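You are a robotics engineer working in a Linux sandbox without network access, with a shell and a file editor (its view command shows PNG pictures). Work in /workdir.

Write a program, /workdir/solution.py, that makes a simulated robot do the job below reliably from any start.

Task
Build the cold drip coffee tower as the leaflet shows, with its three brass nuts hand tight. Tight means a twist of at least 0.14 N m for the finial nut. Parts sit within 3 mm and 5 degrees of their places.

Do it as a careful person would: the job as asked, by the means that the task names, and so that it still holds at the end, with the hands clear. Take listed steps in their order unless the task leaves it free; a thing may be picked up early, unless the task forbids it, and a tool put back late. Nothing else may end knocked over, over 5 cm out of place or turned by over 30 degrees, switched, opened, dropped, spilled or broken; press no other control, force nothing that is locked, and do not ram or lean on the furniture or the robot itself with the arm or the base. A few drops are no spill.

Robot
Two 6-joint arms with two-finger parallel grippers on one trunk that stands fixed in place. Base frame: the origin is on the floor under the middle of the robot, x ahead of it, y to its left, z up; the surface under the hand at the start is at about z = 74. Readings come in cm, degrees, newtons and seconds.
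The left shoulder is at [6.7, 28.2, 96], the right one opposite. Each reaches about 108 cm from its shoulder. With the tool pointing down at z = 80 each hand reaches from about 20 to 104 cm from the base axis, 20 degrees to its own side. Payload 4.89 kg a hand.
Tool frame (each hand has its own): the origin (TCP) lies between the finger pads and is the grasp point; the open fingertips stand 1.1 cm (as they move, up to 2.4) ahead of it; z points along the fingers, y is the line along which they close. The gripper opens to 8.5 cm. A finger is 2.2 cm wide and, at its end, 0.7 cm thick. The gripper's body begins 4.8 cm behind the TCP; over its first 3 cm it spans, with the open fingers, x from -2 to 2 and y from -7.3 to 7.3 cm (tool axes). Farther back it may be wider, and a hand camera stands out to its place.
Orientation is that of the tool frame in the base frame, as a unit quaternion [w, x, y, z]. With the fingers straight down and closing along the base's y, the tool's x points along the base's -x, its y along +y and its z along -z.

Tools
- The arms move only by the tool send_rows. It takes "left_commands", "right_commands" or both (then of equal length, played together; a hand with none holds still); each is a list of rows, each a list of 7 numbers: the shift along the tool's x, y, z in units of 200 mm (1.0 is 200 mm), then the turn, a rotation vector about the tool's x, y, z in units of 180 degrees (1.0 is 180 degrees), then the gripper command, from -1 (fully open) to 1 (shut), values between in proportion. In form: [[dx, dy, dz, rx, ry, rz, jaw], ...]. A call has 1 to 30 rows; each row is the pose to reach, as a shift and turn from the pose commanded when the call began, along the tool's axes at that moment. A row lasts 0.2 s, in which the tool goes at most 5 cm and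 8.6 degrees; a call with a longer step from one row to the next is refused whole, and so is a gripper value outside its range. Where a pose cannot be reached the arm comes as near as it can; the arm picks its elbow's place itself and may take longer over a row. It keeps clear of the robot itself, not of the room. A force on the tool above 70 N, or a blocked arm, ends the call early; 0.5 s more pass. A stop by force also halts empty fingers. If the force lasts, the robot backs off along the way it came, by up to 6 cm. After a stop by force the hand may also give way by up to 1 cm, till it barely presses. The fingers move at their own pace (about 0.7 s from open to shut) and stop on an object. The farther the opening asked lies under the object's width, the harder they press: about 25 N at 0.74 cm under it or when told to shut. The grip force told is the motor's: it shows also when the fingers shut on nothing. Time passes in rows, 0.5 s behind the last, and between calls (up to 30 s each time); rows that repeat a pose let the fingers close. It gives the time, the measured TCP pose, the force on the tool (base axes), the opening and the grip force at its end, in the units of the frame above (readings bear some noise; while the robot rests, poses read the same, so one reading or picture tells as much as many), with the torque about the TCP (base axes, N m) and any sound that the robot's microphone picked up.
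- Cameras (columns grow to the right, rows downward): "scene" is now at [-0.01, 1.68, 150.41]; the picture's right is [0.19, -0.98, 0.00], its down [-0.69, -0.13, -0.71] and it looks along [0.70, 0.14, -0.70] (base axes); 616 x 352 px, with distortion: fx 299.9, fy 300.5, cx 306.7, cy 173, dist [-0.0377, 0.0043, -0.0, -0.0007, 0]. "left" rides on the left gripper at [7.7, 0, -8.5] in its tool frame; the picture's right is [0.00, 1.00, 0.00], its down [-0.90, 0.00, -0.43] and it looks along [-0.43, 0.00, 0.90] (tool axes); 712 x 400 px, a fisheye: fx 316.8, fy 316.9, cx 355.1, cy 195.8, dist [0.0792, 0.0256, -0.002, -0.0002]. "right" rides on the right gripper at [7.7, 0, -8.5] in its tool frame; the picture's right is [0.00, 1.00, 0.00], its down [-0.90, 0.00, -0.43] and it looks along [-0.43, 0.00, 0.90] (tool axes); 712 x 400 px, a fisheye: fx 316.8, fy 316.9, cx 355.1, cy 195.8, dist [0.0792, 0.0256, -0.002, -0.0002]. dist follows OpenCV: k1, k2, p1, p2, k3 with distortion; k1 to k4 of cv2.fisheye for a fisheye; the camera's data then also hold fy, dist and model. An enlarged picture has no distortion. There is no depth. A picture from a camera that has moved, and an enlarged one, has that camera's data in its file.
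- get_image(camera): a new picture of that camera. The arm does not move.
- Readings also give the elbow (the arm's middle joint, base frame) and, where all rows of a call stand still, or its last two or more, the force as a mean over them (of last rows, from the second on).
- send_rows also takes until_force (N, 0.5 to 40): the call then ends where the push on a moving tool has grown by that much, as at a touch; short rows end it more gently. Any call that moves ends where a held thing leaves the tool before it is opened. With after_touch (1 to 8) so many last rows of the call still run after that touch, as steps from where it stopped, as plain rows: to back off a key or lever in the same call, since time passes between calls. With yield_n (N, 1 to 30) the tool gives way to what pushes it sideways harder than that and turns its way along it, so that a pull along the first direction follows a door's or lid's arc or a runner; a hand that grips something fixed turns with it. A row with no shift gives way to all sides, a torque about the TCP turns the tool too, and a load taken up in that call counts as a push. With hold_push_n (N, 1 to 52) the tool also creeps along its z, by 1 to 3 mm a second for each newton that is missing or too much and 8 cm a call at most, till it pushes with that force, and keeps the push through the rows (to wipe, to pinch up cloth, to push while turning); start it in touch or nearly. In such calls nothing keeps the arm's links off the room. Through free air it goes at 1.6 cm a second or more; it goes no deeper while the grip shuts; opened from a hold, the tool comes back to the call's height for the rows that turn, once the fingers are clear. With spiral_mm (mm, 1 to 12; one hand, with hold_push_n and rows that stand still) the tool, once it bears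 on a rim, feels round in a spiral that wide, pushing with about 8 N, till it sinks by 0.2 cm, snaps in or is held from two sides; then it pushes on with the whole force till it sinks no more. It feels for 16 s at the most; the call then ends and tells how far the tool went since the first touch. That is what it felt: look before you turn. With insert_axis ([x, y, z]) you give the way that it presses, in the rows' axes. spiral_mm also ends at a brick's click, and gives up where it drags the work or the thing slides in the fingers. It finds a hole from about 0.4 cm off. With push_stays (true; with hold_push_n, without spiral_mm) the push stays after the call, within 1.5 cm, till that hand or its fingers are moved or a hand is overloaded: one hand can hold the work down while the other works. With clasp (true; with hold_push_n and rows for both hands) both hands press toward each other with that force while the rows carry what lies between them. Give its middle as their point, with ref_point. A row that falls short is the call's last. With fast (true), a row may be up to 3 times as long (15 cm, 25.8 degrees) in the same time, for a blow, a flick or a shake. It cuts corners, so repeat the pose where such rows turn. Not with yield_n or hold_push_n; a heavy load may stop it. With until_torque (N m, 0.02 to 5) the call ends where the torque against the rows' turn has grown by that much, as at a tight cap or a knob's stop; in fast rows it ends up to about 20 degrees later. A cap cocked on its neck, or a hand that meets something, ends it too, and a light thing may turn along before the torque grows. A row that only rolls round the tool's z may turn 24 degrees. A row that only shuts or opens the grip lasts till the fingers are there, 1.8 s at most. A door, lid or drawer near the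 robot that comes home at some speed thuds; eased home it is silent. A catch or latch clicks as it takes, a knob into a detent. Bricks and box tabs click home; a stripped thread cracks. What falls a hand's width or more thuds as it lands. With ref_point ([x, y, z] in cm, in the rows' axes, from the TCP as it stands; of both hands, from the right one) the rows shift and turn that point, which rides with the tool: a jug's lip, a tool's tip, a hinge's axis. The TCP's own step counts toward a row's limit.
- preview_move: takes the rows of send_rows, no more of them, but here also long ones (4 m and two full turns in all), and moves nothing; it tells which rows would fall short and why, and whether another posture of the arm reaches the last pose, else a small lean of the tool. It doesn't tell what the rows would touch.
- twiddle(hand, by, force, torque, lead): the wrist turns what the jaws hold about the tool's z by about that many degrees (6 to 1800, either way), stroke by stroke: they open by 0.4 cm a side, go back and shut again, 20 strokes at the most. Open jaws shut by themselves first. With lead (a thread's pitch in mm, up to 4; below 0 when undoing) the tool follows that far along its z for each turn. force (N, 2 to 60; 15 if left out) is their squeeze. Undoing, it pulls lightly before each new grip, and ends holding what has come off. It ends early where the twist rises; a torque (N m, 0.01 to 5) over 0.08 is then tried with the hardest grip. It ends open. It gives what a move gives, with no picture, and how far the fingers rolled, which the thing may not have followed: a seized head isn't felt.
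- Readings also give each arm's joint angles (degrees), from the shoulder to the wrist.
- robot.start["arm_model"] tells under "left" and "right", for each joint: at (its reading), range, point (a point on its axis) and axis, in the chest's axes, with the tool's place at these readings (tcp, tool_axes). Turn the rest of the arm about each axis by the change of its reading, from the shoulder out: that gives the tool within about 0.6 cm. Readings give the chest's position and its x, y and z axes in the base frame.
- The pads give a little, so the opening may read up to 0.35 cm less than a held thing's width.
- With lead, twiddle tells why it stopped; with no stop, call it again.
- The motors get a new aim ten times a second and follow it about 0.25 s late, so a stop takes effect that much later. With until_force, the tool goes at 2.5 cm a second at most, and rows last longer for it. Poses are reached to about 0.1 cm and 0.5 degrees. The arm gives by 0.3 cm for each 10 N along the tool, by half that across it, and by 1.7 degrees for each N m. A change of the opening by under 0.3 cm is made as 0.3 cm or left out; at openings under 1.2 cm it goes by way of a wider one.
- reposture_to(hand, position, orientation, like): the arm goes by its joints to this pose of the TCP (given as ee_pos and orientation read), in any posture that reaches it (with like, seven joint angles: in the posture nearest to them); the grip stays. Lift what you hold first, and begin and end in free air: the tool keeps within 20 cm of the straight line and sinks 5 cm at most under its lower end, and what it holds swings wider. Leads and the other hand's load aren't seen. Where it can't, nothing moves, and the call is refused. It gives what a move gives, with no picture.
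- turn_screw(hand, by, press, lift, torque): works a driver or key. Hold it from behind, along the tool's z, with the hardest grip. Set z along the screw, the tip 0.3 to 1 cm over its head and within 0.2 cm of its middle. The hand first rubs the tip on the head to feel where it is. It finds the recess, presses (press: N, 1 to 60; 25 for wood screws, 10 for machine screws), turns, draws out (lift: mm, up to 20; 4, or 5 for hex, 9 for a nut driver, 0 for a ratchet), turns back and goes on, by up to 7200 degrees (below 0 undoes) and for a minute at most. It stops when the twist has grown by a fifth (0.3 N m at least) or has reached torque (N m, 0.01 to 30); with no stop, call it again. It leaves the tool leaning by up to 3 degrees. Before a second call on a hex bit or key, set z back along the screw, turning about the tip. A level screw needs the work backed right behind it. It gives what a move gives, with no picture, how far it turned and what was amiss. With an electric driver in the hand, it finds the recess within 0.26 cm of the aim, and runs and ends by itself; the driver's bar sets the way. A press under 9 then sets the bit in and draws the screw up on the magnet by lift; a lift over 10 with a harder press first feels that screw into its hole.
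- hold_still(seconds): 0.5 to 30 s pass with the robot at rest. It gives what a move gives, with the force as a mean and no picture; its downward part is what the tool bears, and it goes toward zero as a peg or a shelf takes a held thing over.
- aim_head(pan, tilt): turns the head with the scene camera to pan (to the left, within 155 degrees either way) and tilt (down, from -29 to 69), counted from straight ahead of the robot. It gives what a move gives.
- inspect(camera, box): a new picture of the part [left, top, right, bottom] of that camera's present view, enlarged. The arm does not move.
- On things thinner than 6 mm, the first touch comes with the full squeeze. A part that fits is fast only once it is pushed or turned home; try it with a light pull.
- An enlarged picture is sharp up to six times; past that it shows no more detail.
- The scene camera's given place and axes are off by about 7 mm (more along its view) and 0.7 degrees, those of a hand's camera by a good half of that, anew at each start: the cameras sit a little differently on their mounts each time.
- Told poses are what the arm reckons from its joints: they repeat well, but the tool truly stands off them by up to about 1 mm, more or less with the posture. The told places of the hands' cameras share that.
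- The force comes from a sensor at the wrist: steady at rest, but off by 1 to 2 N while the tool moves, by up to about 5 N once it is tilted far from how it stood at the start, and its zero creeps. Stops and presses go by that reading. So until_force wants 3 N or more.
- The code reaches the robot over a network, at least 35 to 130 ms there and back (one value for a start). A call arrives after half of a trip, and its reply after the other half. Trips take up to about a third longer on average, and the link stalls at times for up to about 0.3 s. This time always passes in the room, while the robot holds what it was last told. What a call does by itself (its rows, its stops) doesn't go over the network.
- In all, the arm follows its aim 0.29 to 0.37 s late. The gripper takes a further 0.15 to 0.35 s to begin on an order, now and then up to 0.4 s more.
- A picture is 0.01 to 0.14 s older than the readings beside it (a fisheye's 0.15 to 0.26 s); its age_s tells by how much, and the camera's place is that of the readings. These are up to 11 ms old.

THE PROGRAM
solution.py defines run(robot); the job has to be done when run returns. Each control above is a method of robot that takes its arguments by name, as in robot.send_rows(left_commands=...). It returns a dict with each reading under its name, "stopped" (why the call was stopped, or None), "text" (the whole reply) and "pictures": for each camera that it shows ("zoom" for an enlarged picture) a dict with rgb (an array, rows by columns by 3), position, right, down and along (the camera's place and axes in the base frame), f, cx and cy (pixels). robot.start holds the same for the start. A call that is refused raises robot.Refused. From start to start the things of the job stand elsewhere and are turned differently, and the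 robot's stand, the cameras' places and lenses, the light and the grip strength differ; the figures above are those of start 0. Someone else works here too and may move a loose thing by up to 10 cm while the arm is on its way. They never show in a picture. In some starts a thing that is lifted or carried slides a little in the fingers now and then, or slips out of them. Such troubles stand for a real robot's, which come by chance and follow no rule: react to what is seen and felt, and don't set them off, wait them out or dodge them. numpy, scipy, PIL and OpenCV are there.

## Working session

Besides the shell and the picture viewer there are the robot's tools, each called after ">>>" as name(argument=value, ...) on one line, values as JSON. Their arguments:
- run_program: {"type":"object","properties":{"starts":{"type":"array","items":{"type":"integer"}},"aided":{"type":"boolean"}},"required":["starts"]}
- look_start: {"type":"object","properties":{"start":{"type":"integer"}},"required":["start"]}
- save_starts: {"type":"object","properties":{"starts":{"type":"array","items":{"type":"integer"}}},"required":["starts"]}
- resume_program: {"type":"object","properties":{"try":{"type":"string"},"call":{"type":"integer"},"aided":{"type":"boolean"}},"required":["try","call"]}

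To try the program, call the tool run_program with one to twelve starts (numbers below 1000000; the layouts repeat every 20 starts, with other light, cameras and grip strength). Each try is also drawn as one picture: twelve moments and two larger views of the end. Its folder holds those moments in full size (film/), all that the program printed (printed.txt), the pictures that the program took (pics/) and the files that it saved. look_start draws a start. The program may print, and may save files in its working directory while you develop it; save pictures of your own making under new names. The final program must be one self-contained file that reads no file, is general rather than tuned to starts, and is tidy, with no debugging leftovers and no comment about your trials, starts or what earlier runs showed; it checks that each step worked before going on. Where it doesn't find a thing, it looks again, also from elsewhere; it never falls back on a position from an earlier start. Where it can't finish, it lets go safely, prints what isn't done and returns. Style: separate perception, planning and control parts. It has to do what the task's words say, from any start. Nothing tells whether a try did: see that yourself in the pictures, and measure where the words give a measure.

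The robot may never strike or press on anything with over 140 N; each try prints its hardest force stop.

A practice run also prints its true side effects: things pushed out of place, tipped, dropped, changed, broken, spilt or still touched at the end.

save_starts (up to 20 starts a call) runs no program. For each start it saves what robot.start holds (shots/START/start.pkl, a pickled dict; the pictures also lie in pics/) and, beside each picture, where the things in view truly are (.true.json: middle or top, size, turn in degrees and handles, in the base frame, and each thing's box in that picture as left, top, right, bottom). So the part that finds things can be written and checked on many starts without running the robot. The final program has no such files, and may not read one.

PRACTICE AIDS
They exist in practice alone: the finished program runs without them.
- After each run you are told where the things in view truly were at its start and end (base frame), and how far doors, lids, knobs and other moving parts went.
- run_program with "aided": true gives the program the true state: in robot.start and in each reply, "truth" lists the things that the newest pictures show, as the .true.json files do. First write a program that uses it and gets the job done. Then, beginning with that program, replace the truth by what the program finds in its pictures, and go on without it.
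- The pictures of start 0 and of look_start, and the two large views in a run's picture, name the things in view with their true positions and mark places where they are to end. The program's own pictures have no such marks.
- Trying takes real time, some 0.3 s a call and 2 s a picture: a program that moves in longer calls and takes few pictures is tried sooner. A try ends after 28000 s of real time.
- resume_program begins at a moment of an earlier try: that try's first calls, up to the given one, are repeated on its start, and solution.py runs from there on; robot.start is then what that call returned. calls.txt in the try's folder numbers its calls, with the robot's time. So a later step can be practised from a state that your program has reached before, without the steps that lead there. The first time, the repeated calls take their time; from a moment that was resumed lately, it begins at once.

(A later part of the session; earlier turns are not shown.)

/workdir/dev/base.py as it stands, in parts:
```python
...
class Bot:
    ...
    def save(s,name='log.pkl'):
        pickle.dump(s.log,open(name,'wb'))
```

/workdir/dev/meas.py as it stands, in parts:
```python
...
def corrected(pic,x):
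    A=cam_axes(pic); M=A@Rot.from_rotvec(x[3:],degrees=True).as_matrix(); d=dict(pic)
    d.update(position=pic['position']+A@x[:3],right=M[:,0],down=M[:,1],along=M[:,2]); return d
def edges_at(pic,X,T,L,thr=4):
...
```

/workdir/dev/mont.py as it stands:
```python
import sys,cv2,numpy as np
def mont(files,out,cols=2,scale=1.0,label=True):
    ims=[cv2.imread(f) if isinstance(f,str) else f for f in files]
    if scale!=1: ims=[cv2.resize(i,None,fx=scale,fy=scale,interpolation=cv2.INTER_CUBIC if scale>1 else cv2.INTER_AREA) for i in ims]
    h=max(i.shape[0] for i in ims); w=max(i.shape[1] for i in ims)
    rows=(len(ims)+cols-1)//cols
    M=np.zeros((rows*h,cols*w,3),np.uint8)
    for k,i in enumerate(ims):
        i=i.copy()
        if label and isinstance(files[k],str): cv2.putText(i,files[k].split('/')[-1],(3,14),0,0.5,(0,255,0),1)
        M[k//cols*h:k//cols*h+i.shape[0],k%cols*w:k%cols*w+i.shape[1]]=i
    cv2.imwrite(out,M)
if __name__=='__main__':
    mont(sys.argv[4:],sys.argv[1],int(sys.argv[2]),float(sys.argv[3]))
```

```bash
cd /workdir; mkdir -p dev/src; cat > dev/src/00_head.py <<'EOF'
"""Builds the cold drip coffee tower in the order of its leaflet.

Parts of this file: geometry, part models, perception, planning, control, the job.
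Lengths are in cm, angles in degrees, and a pose is a 4 x 4 matrix in the base frame.
"""
import itertools
import math
from dataclasses import dataclass, field

import cv2
import numpy as np
from scipy.spatial.transform import Rotation

# ======================================================================================
# Geometry
# ======================================================================================

HANDS = ("left", "right")
TABLE_Z = 74.0
UP = np.array([0.0, 0.0, 1.0])


def shift(x=0.0, y=0.0, z=0.0):
    pose = np.eye(4)
    pose[:3, 3] = x, y, z
    return pose


def turn(x=0.0, y=0.0, z=0.0):
    """The pose that turns by this rotation vector."""
    pose = np.eye(4)
    pose[:3, :3] = cv2.Rodrigues(np.radians([x, y, z]))[0]
    return pose


def step(values):
    """The pose made of three shifts and a rotation vector."""
    return shift(*values[:3]) @ turn(*values[3:])


def step_values(pose):
    return np.r_[pose[:3, 3], Rotation.from_matrix(pose[:3, :3]).as_rotvec(degrees=True)]


def inverse(pose):
    return np.linalg.inv(pose)


def carry(pose, points):
    """Points of a frame, given in the frame that holds its pose (or its stack of poses)."""
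    return points @ np.swapaxes(pose[..., :3, :3], -1, -2) + pose[..., None, :3, 3]


def place_of(pose):
    return pose[..., :3, 3]


def yaw_of(pose):
    return math.degrees(math.atan2(pose[1, 0], pose[0, 0]))


def tilt_of(pose):
    return math.degrees(math.acos(np.clip(pose[2, 2], -1, 1)))


def level(pose):
    """The upright pose at the same place and yaw."""
    return shift(*place_of(pose)) @ turn(z=yaw_of(pose))


def apart(a, b):
    """The level distance between two poses."""
    return float(np.linalg.norm(a[:2, 3] - b[:2, 3]))


def unit(vectors):
    return vectors / np.maximum(np.linalg.norm(vectors, axis=-1, keepdims=True), 1e-9)


def pointing_down(yaw=0.0, pitch=0.0):
    """Tool turn: fingers down, leaning by pitch toward the heading yaw, camera behind them."""
    return turn(z=yaw) @ turn(y=180 - pitch)


EOF
cat > dev/src/10_models.py <<'EOF'
# ======================================================================================
# Part models
# ======================================================================================

TABLE, BLACK, WALNUT, BEECH, BRASS, AMBER, GLASS, STEEL, CHINA = range(9)


class Shape:
    """What a camera can see of a solid: points on its edges and faces, and its triangles.

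    An edge row holds a point, the edge's direction, the normals of its two faces and
    whether it is sharp. A face row holds a point, its normal, its material and its area.
    """

    def __init__(self, edges=(), faces=(), triangles=()):
        self.edges = np.array(edges, float).reshape(-1, 13)
        self.faces = np.array(faces, float).reshape(-1, 8)
        self.triangles = np.array(triangles, float).reshape(-1, 3, 3)

    def __add__(self, other):
        return Shape(np.r_[self.edges, other.edges], np.r_[self.faces, other.faces],
                     np.r_[self.triangles, other.triangles])

    def at(self, pose):
        edges, faces, rot = self.edges.copy(), self.faces.copy(), pose[:3, :3]
        edges[:, :12] = (edges[:, :12].reshape(-1, 3) @ rot.T).reshape(-1, 12)
        faces[:, :6] = (faces[:, :6].reshape(-1, 3) @ rot.T).reshape(-1, 6)
        edges[:, :3] += place_of(pose)
        faces[:, :3] += place_of(pose)
        return Shape(edges, faces, carry(pose, self.triangles))


def spread(a, b, spacing):
    count = max(1, round(np.linalg.norm(b - a) / spacing))
    return [a + (b - a) * (k + 0.5) / count for k in range(count)]


def edge_rows(a, b, first, second, sharp=True, spacing=0.3):
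    return [np.r_[point, unit(b - a), first, second, sharp] for point in spread(a, b, spacing)]


def swept(rings, materials, smooth, solid=True):
    """The skin over a stack of closed rings of corners, listed from the underside on."""
    edges, faces, triangles = [], [], []
    lower, upper = rings[:-1], rings[1:]
    lower_next, upper_next = np.roll(lower, -1, 1), np.roll(upper, -1, 1)
    normals = unit(np.cross(upper_next - lower, upper - lower_next))
    for i, j in np.ndindex(normals.shape[:2]):
        a, b, c, d, normal = lower[i, j], lower_next[i, j], upper_next[i, j], upper[i, j], normals[i, j]
        if i:
            edges += edge_rows(a, b, normals[i - 1, j], normal, normals[i - 1, j] @ normal < 0.93)
        if abs(normal[2]) < 0.95:
            edges += edge_rows(a, d, normals[i, j - 1], normal, not smooth)
        if solid and materials[i] not in (GLASS, AMBER):
            triangles += [(a, b, c), (a, c, d)]
        if not smooth or j % 2:
            lines = spread(np.r_[a, b], np.r_[d, c], 1.0)
            for line in lines:
                points = spread(line[:3], line[3:], 0.8)
                area = np.linalg.norm(line[3:] - line[:3]) * np.linalg.norm(d - a) * (1 + smooth)
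                faces += [np.r_[p, normal, materials[i], area / len(lines) / len(points)] for p in points]
    return Shape(edges, faces, triangles)


def lathe(profile, material, solid=True):
    """A round body from its outline of (radius, height) corners."""
    angles = np.linspace(0, 2 * np.pi, 40, endpoint=False)
    rings = [np.c_[r * np.cos(angles), r * np.sin(angles), np.full(40, z)] for r, z in profile]
    return swept(np.array(rings), [material] * len(rings), True, solid)


def block(width, depth, profile, material):
    """A square-cornered body from its outline of (inset, height) corners, closed at both ends."""
    signs = np.array([[1, -1], [1, 1], [-1, 1], [-1, -1]])
    halves = [(0, 0, profile[0][1])] + [(width / 2 - e, depth / 2 - e, z) for e, z in profile]
    halves.append((0, 0, profile[-1][1]))
    rings = [np.c_[signs * (x, y), np.full(4, z)] for x, y, z in halves]
    return swept(np.array(rings), [material] * len(rings), False)


def slab(width, depth, low, high, material):
    return block(width, depth, [(0, low), (0, high)], material)


def drawn(corners, normal=UP):
    """A closed line on a flat face: the rim of a hole, or print."""
    corners = np.array(corners, float)
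    return Shape([row for a, b in zip(corners, np.roll(corners, -1, 0))
                  for row in edge_rows(a, b, normal, normal)])


def rectangle(x0, y0, x1, y1, z=0.0):
    return drawn([(x0, y0, z), (x1, y0, z), (x1, y1, z), (x0, y1, z)])


def tenon(low, high, material):
    return block(1.0, 1.0, [(0, low), (0, high - 0.2), (0.1, high)], material)


def total(shapes):
    return sum(shapes, Shape())


# The foot and the shelves have their origin on the tower's axis; the columns stand round it.
POSTS = [shift(0, 6.25), shift(-5.41, -3.125), shift(5.41, -3.125)]
FOOT_MIDDLE, SHELF_MIDDLE = shift(y=1.0), shift(y=1.5)
RACK_SEATS = [("long column" if y > 0 else "studded column", shift(x, y, 1.0))
              for y in (3.0, -3.0) for x in (-5.2, 0.0, 5.2)]


def foot_shape():
    plate = block(16, 14.6, [(0.1, 0), (0, 0.1), (0, 1.88), (0.12, 2)], BLACK).at(FOOT_MIDDLE)
    ring = lathe([(4.15, 2.0), (4.15, 2.5), (3.98, 2.5), (3.9, 2.0)], BRASS)
    return plate + ring + total(tenon(2, 3.5, BRASS).at(post) for post in POSTS)


def shelf_shape():
    shape = slab(14.4, 13, 0, 1.2, WALNUT).at(SHELF_MIDDLE)
    shape.faces = shape.faces[np.hypot(shape.faces[:, 0], shape.faces[:, 1]) > 2.3]
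    angles = np.linspace(0, 2 * np.pi, 40, endpoint=False)
    bore = drawn(np.c_[2.07 * np.cos(angles), 2.07 * np.sin(angles), np.full(40, 1.2)])
    return shape + bore + total(rectangle(-0.59, -0.59, 0.59, 0.59, 1.2).at(post) for post in POSTS)


SHAPES = {
    "foot": foot_shape(),
    "shelf": shelf_shape(),
    "long column": slab(2, 2, 0, 12, WALNUT) + tenon(12, 14.5, WALNUT),
    "studded column": (slab(2, 2, 0, 10, WALNUT) + tenon(10, 11.1, BRASS)
                       + lathe([(0.3, 11.1), (0.3, 12.3), (0.22, 12.4), (0, 12.4)], BRASS)),
    "carafe": (lathe([(0, 0), (3.8, 0), (3.8, 2.7), (2.35, 5.8)], GLASS)
               + lathe([(2.35, 7.2), (2.35, 8), (2.07, 8), (2.07, 7.2)], GLASS)
               + lathe([(2.35, 5.8), (2.58, 5.8), (2.58, 7.1), (2.35, 7.2), (2.35, 5.8)], BEECH)),
    "funnel": lathe([(0, 0), (1.85, 0), (1.95, 0.1), (1.95, 0.9), (2.7, 0.9), (2.7, 2), (2.5, 2),
                     (0.45, 0.9), (0.45, 0)], CHINA),
    "filter holder": lathe([(0, 0), (1.8, 0), (1.95, 0.15), (1.95, 1.4), (3, 1.4), (3, 3.1), (2.78, 3.1),
                            (2.7, 2.9), (2.7, 1.9), (0.38, 1.9), (0.3, 1.4)], BLACK),
    "filter disc": lathe([(0, 0), (2.45, 0), (2.55, 0.1), (2.55, 0.3), (2.45, 0.4), (0.6, 0.4), (0.6, 2.1),
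                          (0.5, 2.2), (0, 2.2)], STEEL),
    "barrel": lathe([(2.35, 0), (2.6, 0), (2.6, 5.8), (2.35, 5.8), (2.35, 0)], AMBER),
    "spreader": lathe([(0, 0), (2.1, 0), (2.2, 0.1), (2.2, 0.6), (2.7, 0.6), (2.7, 1.7), (2.47, 1.7),
                       (2.47, 1.0), (0.5, 1.0), (0.4, 0.6)], STEEL),
    "nut": lathe([(0, 0), (1.1, 0), (1.1, 1.4), (1.05, 1.8), (0.7, 2.4), (0, 2.7)], BRASS),
    "valve": lathe([(0, 0), (1.8, 0), (1.95, 0.15), (1.95, 1.4), (2.5, 1.4), (2.5, 1.8), (2.25, 1.8),
                    (2.25, 3.4), (1.98, 3.4), (1.9, 3.2), (1.9, 1.8), (0.3, 1.8), (0.2, 1.4)], BRASS),
    "water glass": lathe([(0, 0), (1.85, 0), (1.85, 1.7), (3.0, 2.7), (3.0, 8.8), (2.72, 8.8),
                          (2.72, 2.7), (0.4, 2.7)], GLASS),
    "lid": (lathe([(0, 0), (2.5, 0), (2.5, 0.8), (2.95, 0.8), (2.95, 1.3), (2.85, 1.4), (0, 1.4)], WALNUT)
            + lathe([(0.8, 1.4), (0.8, 2.75), (0.62, 2.9), (0, 2.9)], BRASS)),
}
EOF
cat > dev/src/20_camera.py <<'EOF'


# ======================================================================================
# Perception
# ======================================================================================

def hidden(points, eye, triangles):
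    """Which of the points lie behind a triangle, seen from the eye."""
    corners = np.swapaxes(triangles - eye, 1, 2)
    corners = corners[np.abs(np.linalg.det(corners)) > 1e-5]
    if not len(corners) or not len(points):
        return np.zeros(len(points), bool)
    solve = np.linalg.inv(corners).astype(np.float32)
    rays = (points - eye).astype(np.float32)
    a, b, c = (rays @ solve[:, k].T for k in range(3))
    reach = np.linalg.norm(rays, axis=1, keepdims=True)
    return ((a >= 0) & (b >= 0) & (c >= 0) & (a + b + c > reach / (reach - 0.07))).any(1)


def seen_edges(shape, eye, screens=()):
    """The edge rows that show from the eye: outlines and sharp edges that nothing covers."""
    edges = shape.edges
    view = eye - edges[:, :3]
    first, second = (edges[:, 6:9] * view).sum(1) > 0, (edges[:, 9:12] * view).sum(1) > 0
    edges = edges[(first != second) | (first & (edges[:, 12] > 0))]
    return edges[~hidden(edges[:, :3], eye, np.concatenate([shape.triangles, *screens]))]


class View:
    """An enlarged picture from a hand camera, with the tool's pose when it was taken."""

    def __init__(self, picture, tool, opening, mount=np.eye(4)):
        self.rgb = np.asarray(picture["rgb"])
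        self.size = self.rgb.shape[1::-1]
        self.focal, self.centre = picture["f"], np.array([picture["cx"], picture["cy"]], float)
        self.told = shift(*picture["position"])
        self.told[:3, :3] = np.column_stack([picture[axis] for axis in ("right", "down", "along")])
        self.tool, self.opening = tool, opening
        self.smooth = cv2.GaussianBlur(self.rgb.astype(np.float32), (0, 0), 1.1)
        self.remount(mount)

    def remount(self, mount):
        """Allows for the camera sitting off its told place by this pose, in the tool's frame."""
        self.pose = self.tool @ mount @ inverse(self.tool) @ self.told
        self.eye = place_of(self.pose)

    def pixels(self, points):
        local = (points - self.eye) @ self.pose[:3, :3]
        return local[..., :2] / np.maximum(local[..., 2:], 1e-3) * self.focal + self.centre

    def holds(self, pixels, margin=3):
        return ((pixels >= margin) & (pixels < np.array(self.size) - margin)).all(-1)

    def normals(self, points, directions):
        along = unit(self.pixels(points + 0.01 * directions) - self.pixels(points))
        return np.c_[-along[:, 1], along[:, 0]]

    def nearest_edges(self, pixels, normals, window):
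        """For each pixel, the way along its normal to the likeliest edge, or NaN if none shows."""
        offsets = np.arange(-window - 2, window + 3)
        along = np.c_[normals[:, 1], -normals[:, 0]]
        lines = []
        for side in (-2.0, 0.0, 2.0):
            grid = (pixels + side * along)[:, None] + offsets[:, None] * normals[:, None]
            lines.append(cv2.remap(self.smooth, grid.astype(np.float32), None, cv2.INTER_LINEAR,
                                   borderMode=cv2.BORDER_REPLICATE))
        profile = sum(lines) / 3
        slope = np.linalg.norm(profile[:, 2:] - profile[:, :-2], axis=2) / 2
        sideways = np.linalg.norm(lines[2] - lines[0], axis=2)[:, 2:-2] / 4
        before, here, after = slope[:, :-2], slope[:, 1:-1], slope[:, 2:]
        peaks = (here >= before) & (here > after) & (here > 1.2) & (here > 1.8 * sideways)
        merit = peaks * here / (here + 4) * np.exp(-0.5 * (offsets[2:-2] / (0.6 * window)) ** 2)
        rows, best = np.arange(len(pixels)), merit.argmax(1)
        a, b, c = before[rows, best], here[rows, best], after[rows, best]
        found = offsets[2:-2][best] + 0.5 * (a - c) / np.minimum(a - 2 * b + c, -1e-6)
        return np.where(merit[rows, best] > 0, found, np.nan)


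def adjust(scene, spreads, windows):
    """Finds the values for which the edges of shapes lie on the edges in pictures.

    scene(values) lists (view, shape, pose, screens); spreads tell how far each value is
    expected from zero; windows are the search widths of the rounds, in cm. Returns the values
    and the share of the visible edge points that found their edge.
    """
    spreads = np.array(spreads, float)
    values, share = np.zeros(len(spreads)), 0.0
    for window in windows:
        matches, shown = [], 0
        for view, shape, pose, screens in scene(values):
            back = inverse(pose)
            edges = seen_edges(shape, carry(back, view.eye[None])[0], [carry(back, s) for s in screens])
            edges = edges[view.holds(view.pixels(carry(pose, edges[:, :3])))]
            points = carry(pose, edges[:, :3])
            pixels, normals = view.pixels(points), view.normals(points, edges[:, 3:6] @ pose[:3, :3].T)
            offsets = np.zeros(0)
            if len(edges):
                scale = view.focal / np.linalg.norm(points - view.eye, axis=1).mean()
                offsets = view.nearest_edges(pixels, normals, max(2, round(window * scale)))
            good = ~np.isnan(offsets)
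            matches.append((edges[good, :3], normals[good], (pixels * normals).sum(1)[good] + offsets[good]))
            shown += len(edges)

        def misses(trial):
            return np.concatenate([(view.pixels(carry(pose, points)) * normals).sum(1) - aims
                                   for (view, _, pose, _), (points, normals, aims) in zip(scene(trial), matches)])

        miss = misses(values)
        if len(miss) < 8:
            return values, 0.0
        slopes = np.column_stack([(misses(values + 1e-3 * row) - miss) / 1e-3 for row in np.eye(len(values))])
        change = np.zeros(len(values))
        for _ in range(6):
            rest = miss + slopes @ change
            width = max(0.7, 1.2 * np.median(np.abs(rest)))
            weights = 0.1 / (width ** 2 + rest ** 2)
            normal = slopes.T @ (slopes * weights[:, None]) + np.diag(spreads ** -2)
            change = -np.linalg.solve(normal, slopes.T @ (weights * miss) + values / spreads ** 2)
        values = values + change
        share = (np.abs(miss + slopes @ change) < 1.8).sum() / max(shown, 40)
    return values, share
EOF
cat > dev/lib.py <<'EOF'
import glob,pickle,sys,time,json
sys.path.insert(0,'/workdir/dev')
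from mont import mont
for f in sorted(glob.glob('/workdir/dev/src/*.py')): exec(compile(open(f).read(),f,'exec'))
np.set_printoptions(suppress=True,precision=3,linewidth=200)
def load(run): return pickle.load(open(glob.glob(f'/workdir/runs/{run}*/log.pkl')[0],'rb'))
def tool_of(r,h):
    w,x,y,z=r[h+'_orientation']; T=shift(*r[h+'_ee_pos']); T[:3,:3]=Rotation.from_quat([x,y,z,w]).as_matrix(); return T
def view_of(p,mount=np.eye(4)):
    v=View(p,tool_of(p['pose'],p['hand']),p['pose'][p['hand']+'_width'],mount); v.hand=p['hand']; v.raw=p; return v
def overlay(v,shape,pose,screens=(),im=None,col=(0,255,0),gain=True,r=3):
    if im is None:
        im=v.rgb[:,:,::-1].copy()
        if gain: im=(255*(im/np.percentile(im,99)).clip(0,1)**0.7).astype(np.uint8)
    e=seen_edges(shape.at(pose),v.eye,screens)
    for a,b in v.pixels(e[:,:3]):
        if abs(a)<5000 and abs(b)<5000: cv2.circle(im,(int(round(a*4)),int(round(b*4))),r,col,-1,cv2.LINE_AA,2)
    return im
EOF
cat > /tmp/t.py <<'EOF'
exec(open('/workdir/dev/lib.py').read())
L=load('006')
print(L[3]['along'],L[2]['along'],L[4]['along'],L[4]['cx'],L[4]['cy'],L[3]['position'],L[4]['position'])
V=[view_of(p) for p in L if p['tag']=='foot']
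P0=shift(80.55,7.85,74)@turn(z=4.8)@inverse(FOOT_MIDDLE)
c=shift(7.7,0,-8.5)
def mount(x): return c@step(x)@inverse(c)
def scene(x):
    for v in V: v.remount(mount(x[4:10] if v.hand=='left' else x[10:16]))
    return [(v,SHAPES['foot'],P0@shift(*x[:3])@turn(z=x[3]),()) for v in V]
for sz in (1,0.001):
  t=time.time(); x,s=adjust(scene,[1,1,sz,3]+([.4]*3+[.7]*3)*2,[0.9,0.6,0.3,0.15,0.08,0.05,0.05]); print(x,s,time.time()-t)
np.save('/workdir/dev/cal1.npy',np.array([mount(x[4:10]),mount(x[10:16])]))
S=scene(x)
mont([overlay(*S[i][:3]) for i in (2,7)],'/tmp/a.png',2,1.2)
EOF
python3 /tmp/t.py
```

```text
[ 0.355 -0.245 -0.902] [ 0.355 -0.245 -0.902] [ 0.355 -0.245 -0.902] 1027.2 -128.7 [ 72.3   14.21 104.45] [ 72.3   14.21 104.45]
[ 0.055  0.089 -0.009  0.051  0.242  0.102  0.124 -0.538  0.068  0.98  -0.448 -0.162 -0.026 -0.013  0.657  0.925] 0.7597892750432458 0.662135124206543
[ 0.055  0.089 -0.     0.048  0.24   0.103  0.116 -0.534  0.069  0.977 -0.443 -0.153 -0.034  0.002  0.648  0.923] 0.7586098443151439 0.6963510513305664
```

View /tmp/a.png

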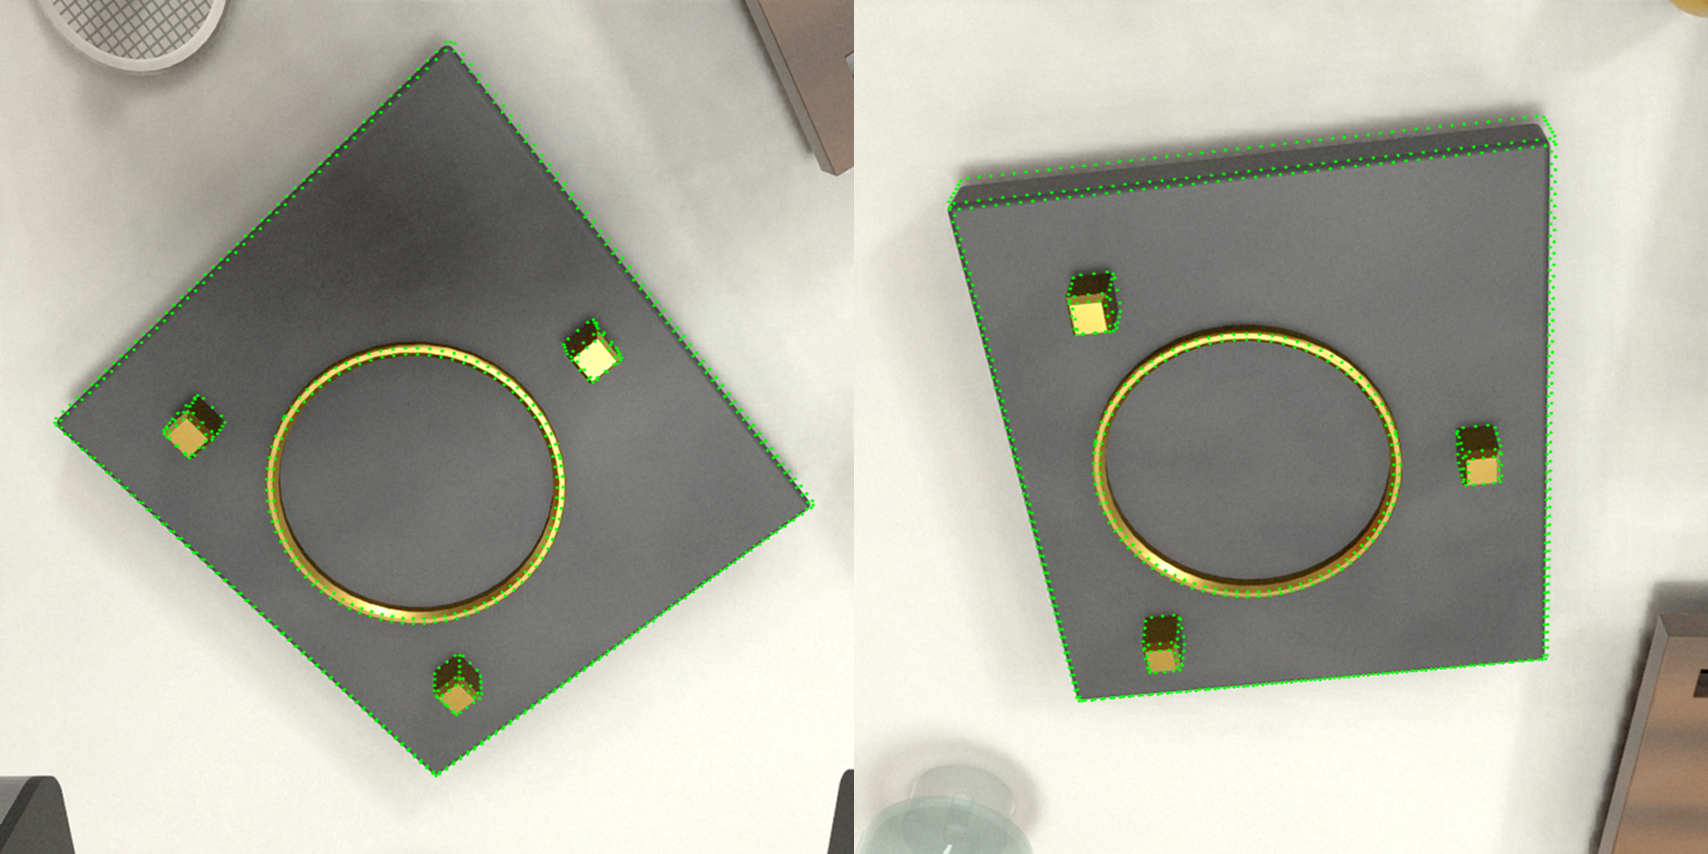

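```bash
cd /workdir; ls; ls dev dev/src runs; cat dev/src/00_head.py dev/src/10_models.py
```

```text
dev
pics
runs
shots
solution.py
start0
dev:
base.py
cal1.npy
e1.py
lib.py
meas.py
mont.py
show.py
src

dev/src:
00_head.py
10_models.py
20_camera.py

runs:
002_start1
003_start0
004_start0
005_start0
006_start1
007_start1
008_start3
009_start10
009_start3
010_start3
"""Builds the cold drip coffee tower in the order of its leaflet.

Parts of this file: geometry, part models, perception, planning, control, the job.
Lengths are in cm, angles in degrees, and a pose is a 4 x 4 matrix in the base frame.
"""
import itertools
import math
from dataclasses import dataclass, field

import cv2
import numpy as np
from scipy.spatial.transform import Rotation

# ======================================================================================
# Geometry
# ======================================================================================

HANDS = ("left", "right")
TABLE_Z = 74.0
UP = np.array([0.0, 0.0, 1.0])


def shift(x=0.0, y=0.0, z=0.0):
    pose = np.eye(4)
    pose[:3, 3] = x, y, z
    return pose


def turn(x=0.0, y=0.0, z=0.0):
    """The pose that turns by this rotation vector."""
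    pose = np.eye(4)
    pose[:3, :3] = cv2.Rodrigues(np.radians([x, y, z]))[0]
    return pose


def step(values):
    """The pose made of three shifts and a rotation vector."""
    return shift(*values[:3]) @ turn(*values[3:])


def step_values(pose):
    return np.r_[pose[:3, 3], Rotation.from_matrix(pose[:3, :3]).as_rotvec(degrees=True)]


def inverse(pose):
    return np.linalg.inv(pose)


def carry(pose, points):
    """Points of a frame, given in the frame that holds its pose (or its stack of poses)."""
    return points @ np.swapaxes(pose[..., :3, :3], -1, -2) + pose[..., None, :3, 3]


def place_of(pose):
    return pose[..., :3, 3]


def yaw_of(pose):
    return math.degrees(math.atan2(pose[1, 0], pose[0, 0]))


def tilt_of(pose):
    return math.degrees(math.acos(np.clip(pose[2, 2], -1, 1)))


def level(pose):
    """The upright pose at the same place and yaw."""
    return shift(*place_of(pose)) @ turn(z=yaw_of(pose))


def apart(a, b):
    """The level distance between two poses."""
    return float(np.linalg.norm(a[:2, 3] - b[:2, 3]))


def unit(vectors):
    return vectors / np.maximum(np.linalg.norm(vectors, axis=-1, keepdims=True), 1e-9)


def pointing_down(yaw=0.0, pitch=0.0):
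    """Tool turn: fingers down, leaning by pitch toward the heading yaw, camera behind them."""
    return turn(z=yaw) @ turn(y=180 - pitch)


# ======================================================================================
# Part models
# ======================================================================================

TABLE, BLACK, WALNUT, BEECH, BRASS, AMBER, GLASS, STEEL, CHINA = range(9)


class Shape:
    """What a camera can see of a solid: points on its edges and faces, and its triangles.

    An edge row holds a point, the edge's direction, the normals of its two faces and
    whether it is sharp. A face row holds a point, its normal, its material and its area.
    """

    def __init__(self, edges=(), faces=(), triangles=()):
        self.edges = np.array(edges, float).reshape(-1, 13)
        self.faces = np.array(faces, float).reshape(-1, 8)
        self.triangles = np.array(triangles, float).reshape(-1, 3, 3)

    def __add__(self, other):
        return Shape(np.r_[self.edges, other.edges], np.r_[self.faces, other.faces],
                     np.r_[self.triangles, other.triangles])

    def at(self, pose):
        edges, faces, rot = self.edges.copy(), self.faces.copy(), pose[:3, :3]
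        edges[:, :12] = (edges[:, :12].reshape(-1, 3) @ rot.T).reshape(-1, 12)
        faces[:, :6] = (faces[:, :6].reshape(-1, 3) @ rot.T).reshape(-1, 6)
        edges[:, :3] += place_of(pose)
        faces[:, :3] += place_of(pose)
        return Shape(edges, faces, carry(pose, self.triangles))


def spread(a, b, spacing):
    count = max(1, round(np.linalg.norm(b - a) / spacing))
    return [a + (b - a) * (k + 0.5) / count for k in range(count)]


def edge_rows(a, b, first, second, sharp=True, spacing=0.3):
    return [np.r_[point, unit(b - a), first, second, sharp] for point in spread(a, b, spacing)]


def swept(rings, materials, smooth, solid=True):
    """The skin over a stack of closed rings of corners, listed from the underside on."""
    edges, faces, triangles = [], [], []
    lower, upper = rings[:-1], rings[1:]
    lower_next, upper_next = np.roll(lower, -1, 1), np.roll(upper, -1, 1)
    normals = unit(np.cross(upper_next - lower, upper - lower_next))
    for i, j in np.ndindex(normals.shape[:2]):
        a, b, c, d, normal = lower[i, j], lower_next[i, j], upper_next[i, j], upper[i, j], normals[i, j]
        if i:
            edges += edge_rows(a, b, normals[i - 1, j], normal, normals[i - 1, j] @ normal < 0.93)
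        if abs(normal[2]) < 0.95:
            edges += edge_rows(a, d, normals[i, j - 1], normal, not smooth)
        if solid and materials[i] not in (GLASS, AMBER):
            triangles += [(a, b, c), (a, c, d)]
        if not smooth or j % 2:
            lines = spread(np.r_[a, b], np.r_[d, c], 1.0)
            for line in lines:
                points = spread(line[:3], line[3:], 0.8)
                area = np.linalg.norm(line[3:] - line[:3]) * np.linalg.norm(d - a) * (1 + smooth)
                faces += [np.r_[p, normal, materials[i], area / len(lines) / len(points)] for p in points]
    return Shape(edges, faces, triangles)


def lathe(profile, material, solid=True):
    """A round body from its outline of (radius, height) corners."""
    angles = np.linspace(0, 2 * np.pi, 40, endpoint=False)
    rings = [np.c_[r * np.cos(angles), r * np.sin(angles), np.full(40, z)] for r, z in profile]
    return swept(np.array(rings), [material] * len(rings), True, solid)


def block(width, depth, profile, material):
    """A square-cornered body from its outline of (inset, height) corners, closed at both ends."""
    signs = np.array([[1, -1], [1, 1], [-1, 1], [-1, -1]])
    halves = [(0, 0, profile[0][1])] + [(width / 2 - e, depth / 2 - e, z) for e, z in profile]
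    halves.append((0, 0, profile[-1][1]))
    rings = [np.c_[signs * (x, y), np.full(4, z)] for x, y, z in halves]
    return swept(np.array(rings), [material] * len(rings), False)


def slab(width, depth, low, high, material):
    return block(width, depth, [(0, low), (0, high)], material)


def drawn(corners, normal=UP):
    """A closed line on a flat face: the rim of a hole, or print."""
    corners = np.array(corners, float)
    return Shape([row for a, b in zip(corners, np.roll(corners, -1, 0))
                  for row in edge_rows(a, b, normal, normal)])


def rectangle(x0, y0, x1, y1, z=0.0):
    return drawn([(x0, y0, z), (x1, y0, z), (x1, y1, z), (x0, y1, z)])


def tenon(low, high, material):
    return block(1.0, 1.0, [(0, low), (0, high - 0.2), (0.1, high)], material)


def total(shapes):
    return sum(shapes, Shape())


# The foot and the shelves have their origin on the tower's axis; the columns stand round it.
POSTS = [shift(0, 6.25), shift(-5.41, -3.125), shift(5.41, -3.125)]
FOOT_MIDDLE, SHELF_MIDDLE = shift(y=1.0), shift(y=1.5)
RACK_SEATS = [("long column" if y > 0 else "studded column", shift(x, y, 1.0))
              for y in (3.0, -3.0) for x in (-5.2, 0.0, 5.2)]


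def foot_shape():
    plate = block(16, 14.6, [(0.1, 0), (0, 0.1), (0, 1.88), (0.12, 2)], BLACK).at(FOOT_MIDDLE)
    ring = lathe([(4.15, 2.0), (4.15, 2.5), (3.98, 2.5), (3.9, 2.0)], BRASS)
    return plate + ring + total(tenon(2, 3.5, BRASS).at(post) for post in POSTS)


def shelf_shape():
    shape = slab(14.4, 13, 0, 1.2, WALNUT).at(SHELF_MIDDLE)
    shape.faces = shape.faces[np.hypot(shape.faces[:, 0], shape.faces[:, 1]) > 2.3]
    angles = np.linspace(0, 2 * np.pi, 40, endpoint=False)
    bore = drawn(np.c_[2.07 * np.cos(angles), 2.07 * np.sin(angles), np.full(40, 1.2)])
    return shape + bore + total(rectangle(-0.59, -0.59, 0.59, 0.59, 1.2).at(post) for post in POSTS)


SHAPES = {
    "foot": foot_shape(),
    "shelf": shelf_shape(),
    "long column": slab(2, 2, 0, 12, WALNUT) + tenon(12, 14.5, WALNUT),
    "studded column": (slab(2, 2, 0, 10, WALNUT) + tenon(10, 11.1, BRASS)
                       + lathe([(0.3, 11.1), (0.3, 12.3), (0.22, 12.4), (0, 12.4)], BRASS)),
    "carafe": (lathe([(0, 0), (3.8, 0), (3.8, 2.7), (2.35, 5.8)], GLASS)
               + lathe([(2.35, 7.2), (2.35, 8), (2.07, 8), (2.07, 7.2)], GLASS)
               + lathe([(2.35, 5.8), (2.58, 5.8), (2.58, 7.1), (2.35, 7.2), (2.35, 5.8)], BEECH)),
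    "funnel": lathe([(0, 0), (1.85, 0), (1.95, 0.1), (1.95, 0.9), (2.7, 0.9), (2.7, 2), (2.5, 2),
                     (0.45, 0.9), (0.45, 0)], CHINA),
    "filter holder": lathe([(0, 0), (1.8, 0), (1.95, 0.15), (1.95, 1.4), (3, 1.4), (3, 3.1), (2.78, 3.1),
                            (2.7, 2.9), (2.7, 1.9), (0.38, 1.9), (0.3, 1.4)], BLACK),
    "filter disc": lathe([(0, 0), (2.45, 0), (2.55, 0.1), (2.55, 0.3), (2.45, 0.4), (0.6, 0.4), (0.6, 2.1),
                          (0.5, 2.2), (0, 2.2)], STEEL),
    "barrel": lathe([(2.35, 0), (2.6, 0), (2.6, 5.8), (2.35, 5.8), (2.35, 0)], AMBER),
    "spreader": lathe([(0, 0), (2.1, 0), (2.2, 0.1), (2.2, 0.6), (2.7, 0.6), (2.7, 1.7), (2.47, 1.7),
                       (2.47, 1.0), (0.5, 1.0), (0.4, 0.6)], STEEL),
    "nut": lathe([(0, 0), (1.1, 0), (1.1, 1.4), (1.05, 1.8), (0.7, 2.4), (0, 2.7)], BRASS),
    "valve": lathe([(0, 0), (1.8, 0), (1.95, 0.15), (1.95, 1.4), (2.5, 1.4), (2.5, 1.8), (2.25, 1.8),
                    (2.25, 3.4), (1.98, 3.4), (1.9, 3.2), (1.9, 1.8), (0.3, 1.8), (0.2, 1.4)], BRASS),
    "water glass": lathe([(0, 0), (1.85, 0), (1.85, 1.7), (3.0, 2.7), (3.0, 8.8), (2.72, 8.8),
                          (2.72, 2.7), (0.4, 2.7)], GLASS),
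    "lid": (lathe([(0, 0), (2.5, 0), (2.5, 0.8), (2.95, 0.8), (2.95, 1.3), (2.85, 1.4), (0, 1.4)], WALNUT)
            + lathe([(0.8, 1.4), (0.8, 2.75), (0.62, 2.9), (0, 2.9)], BRASS)),
}
```

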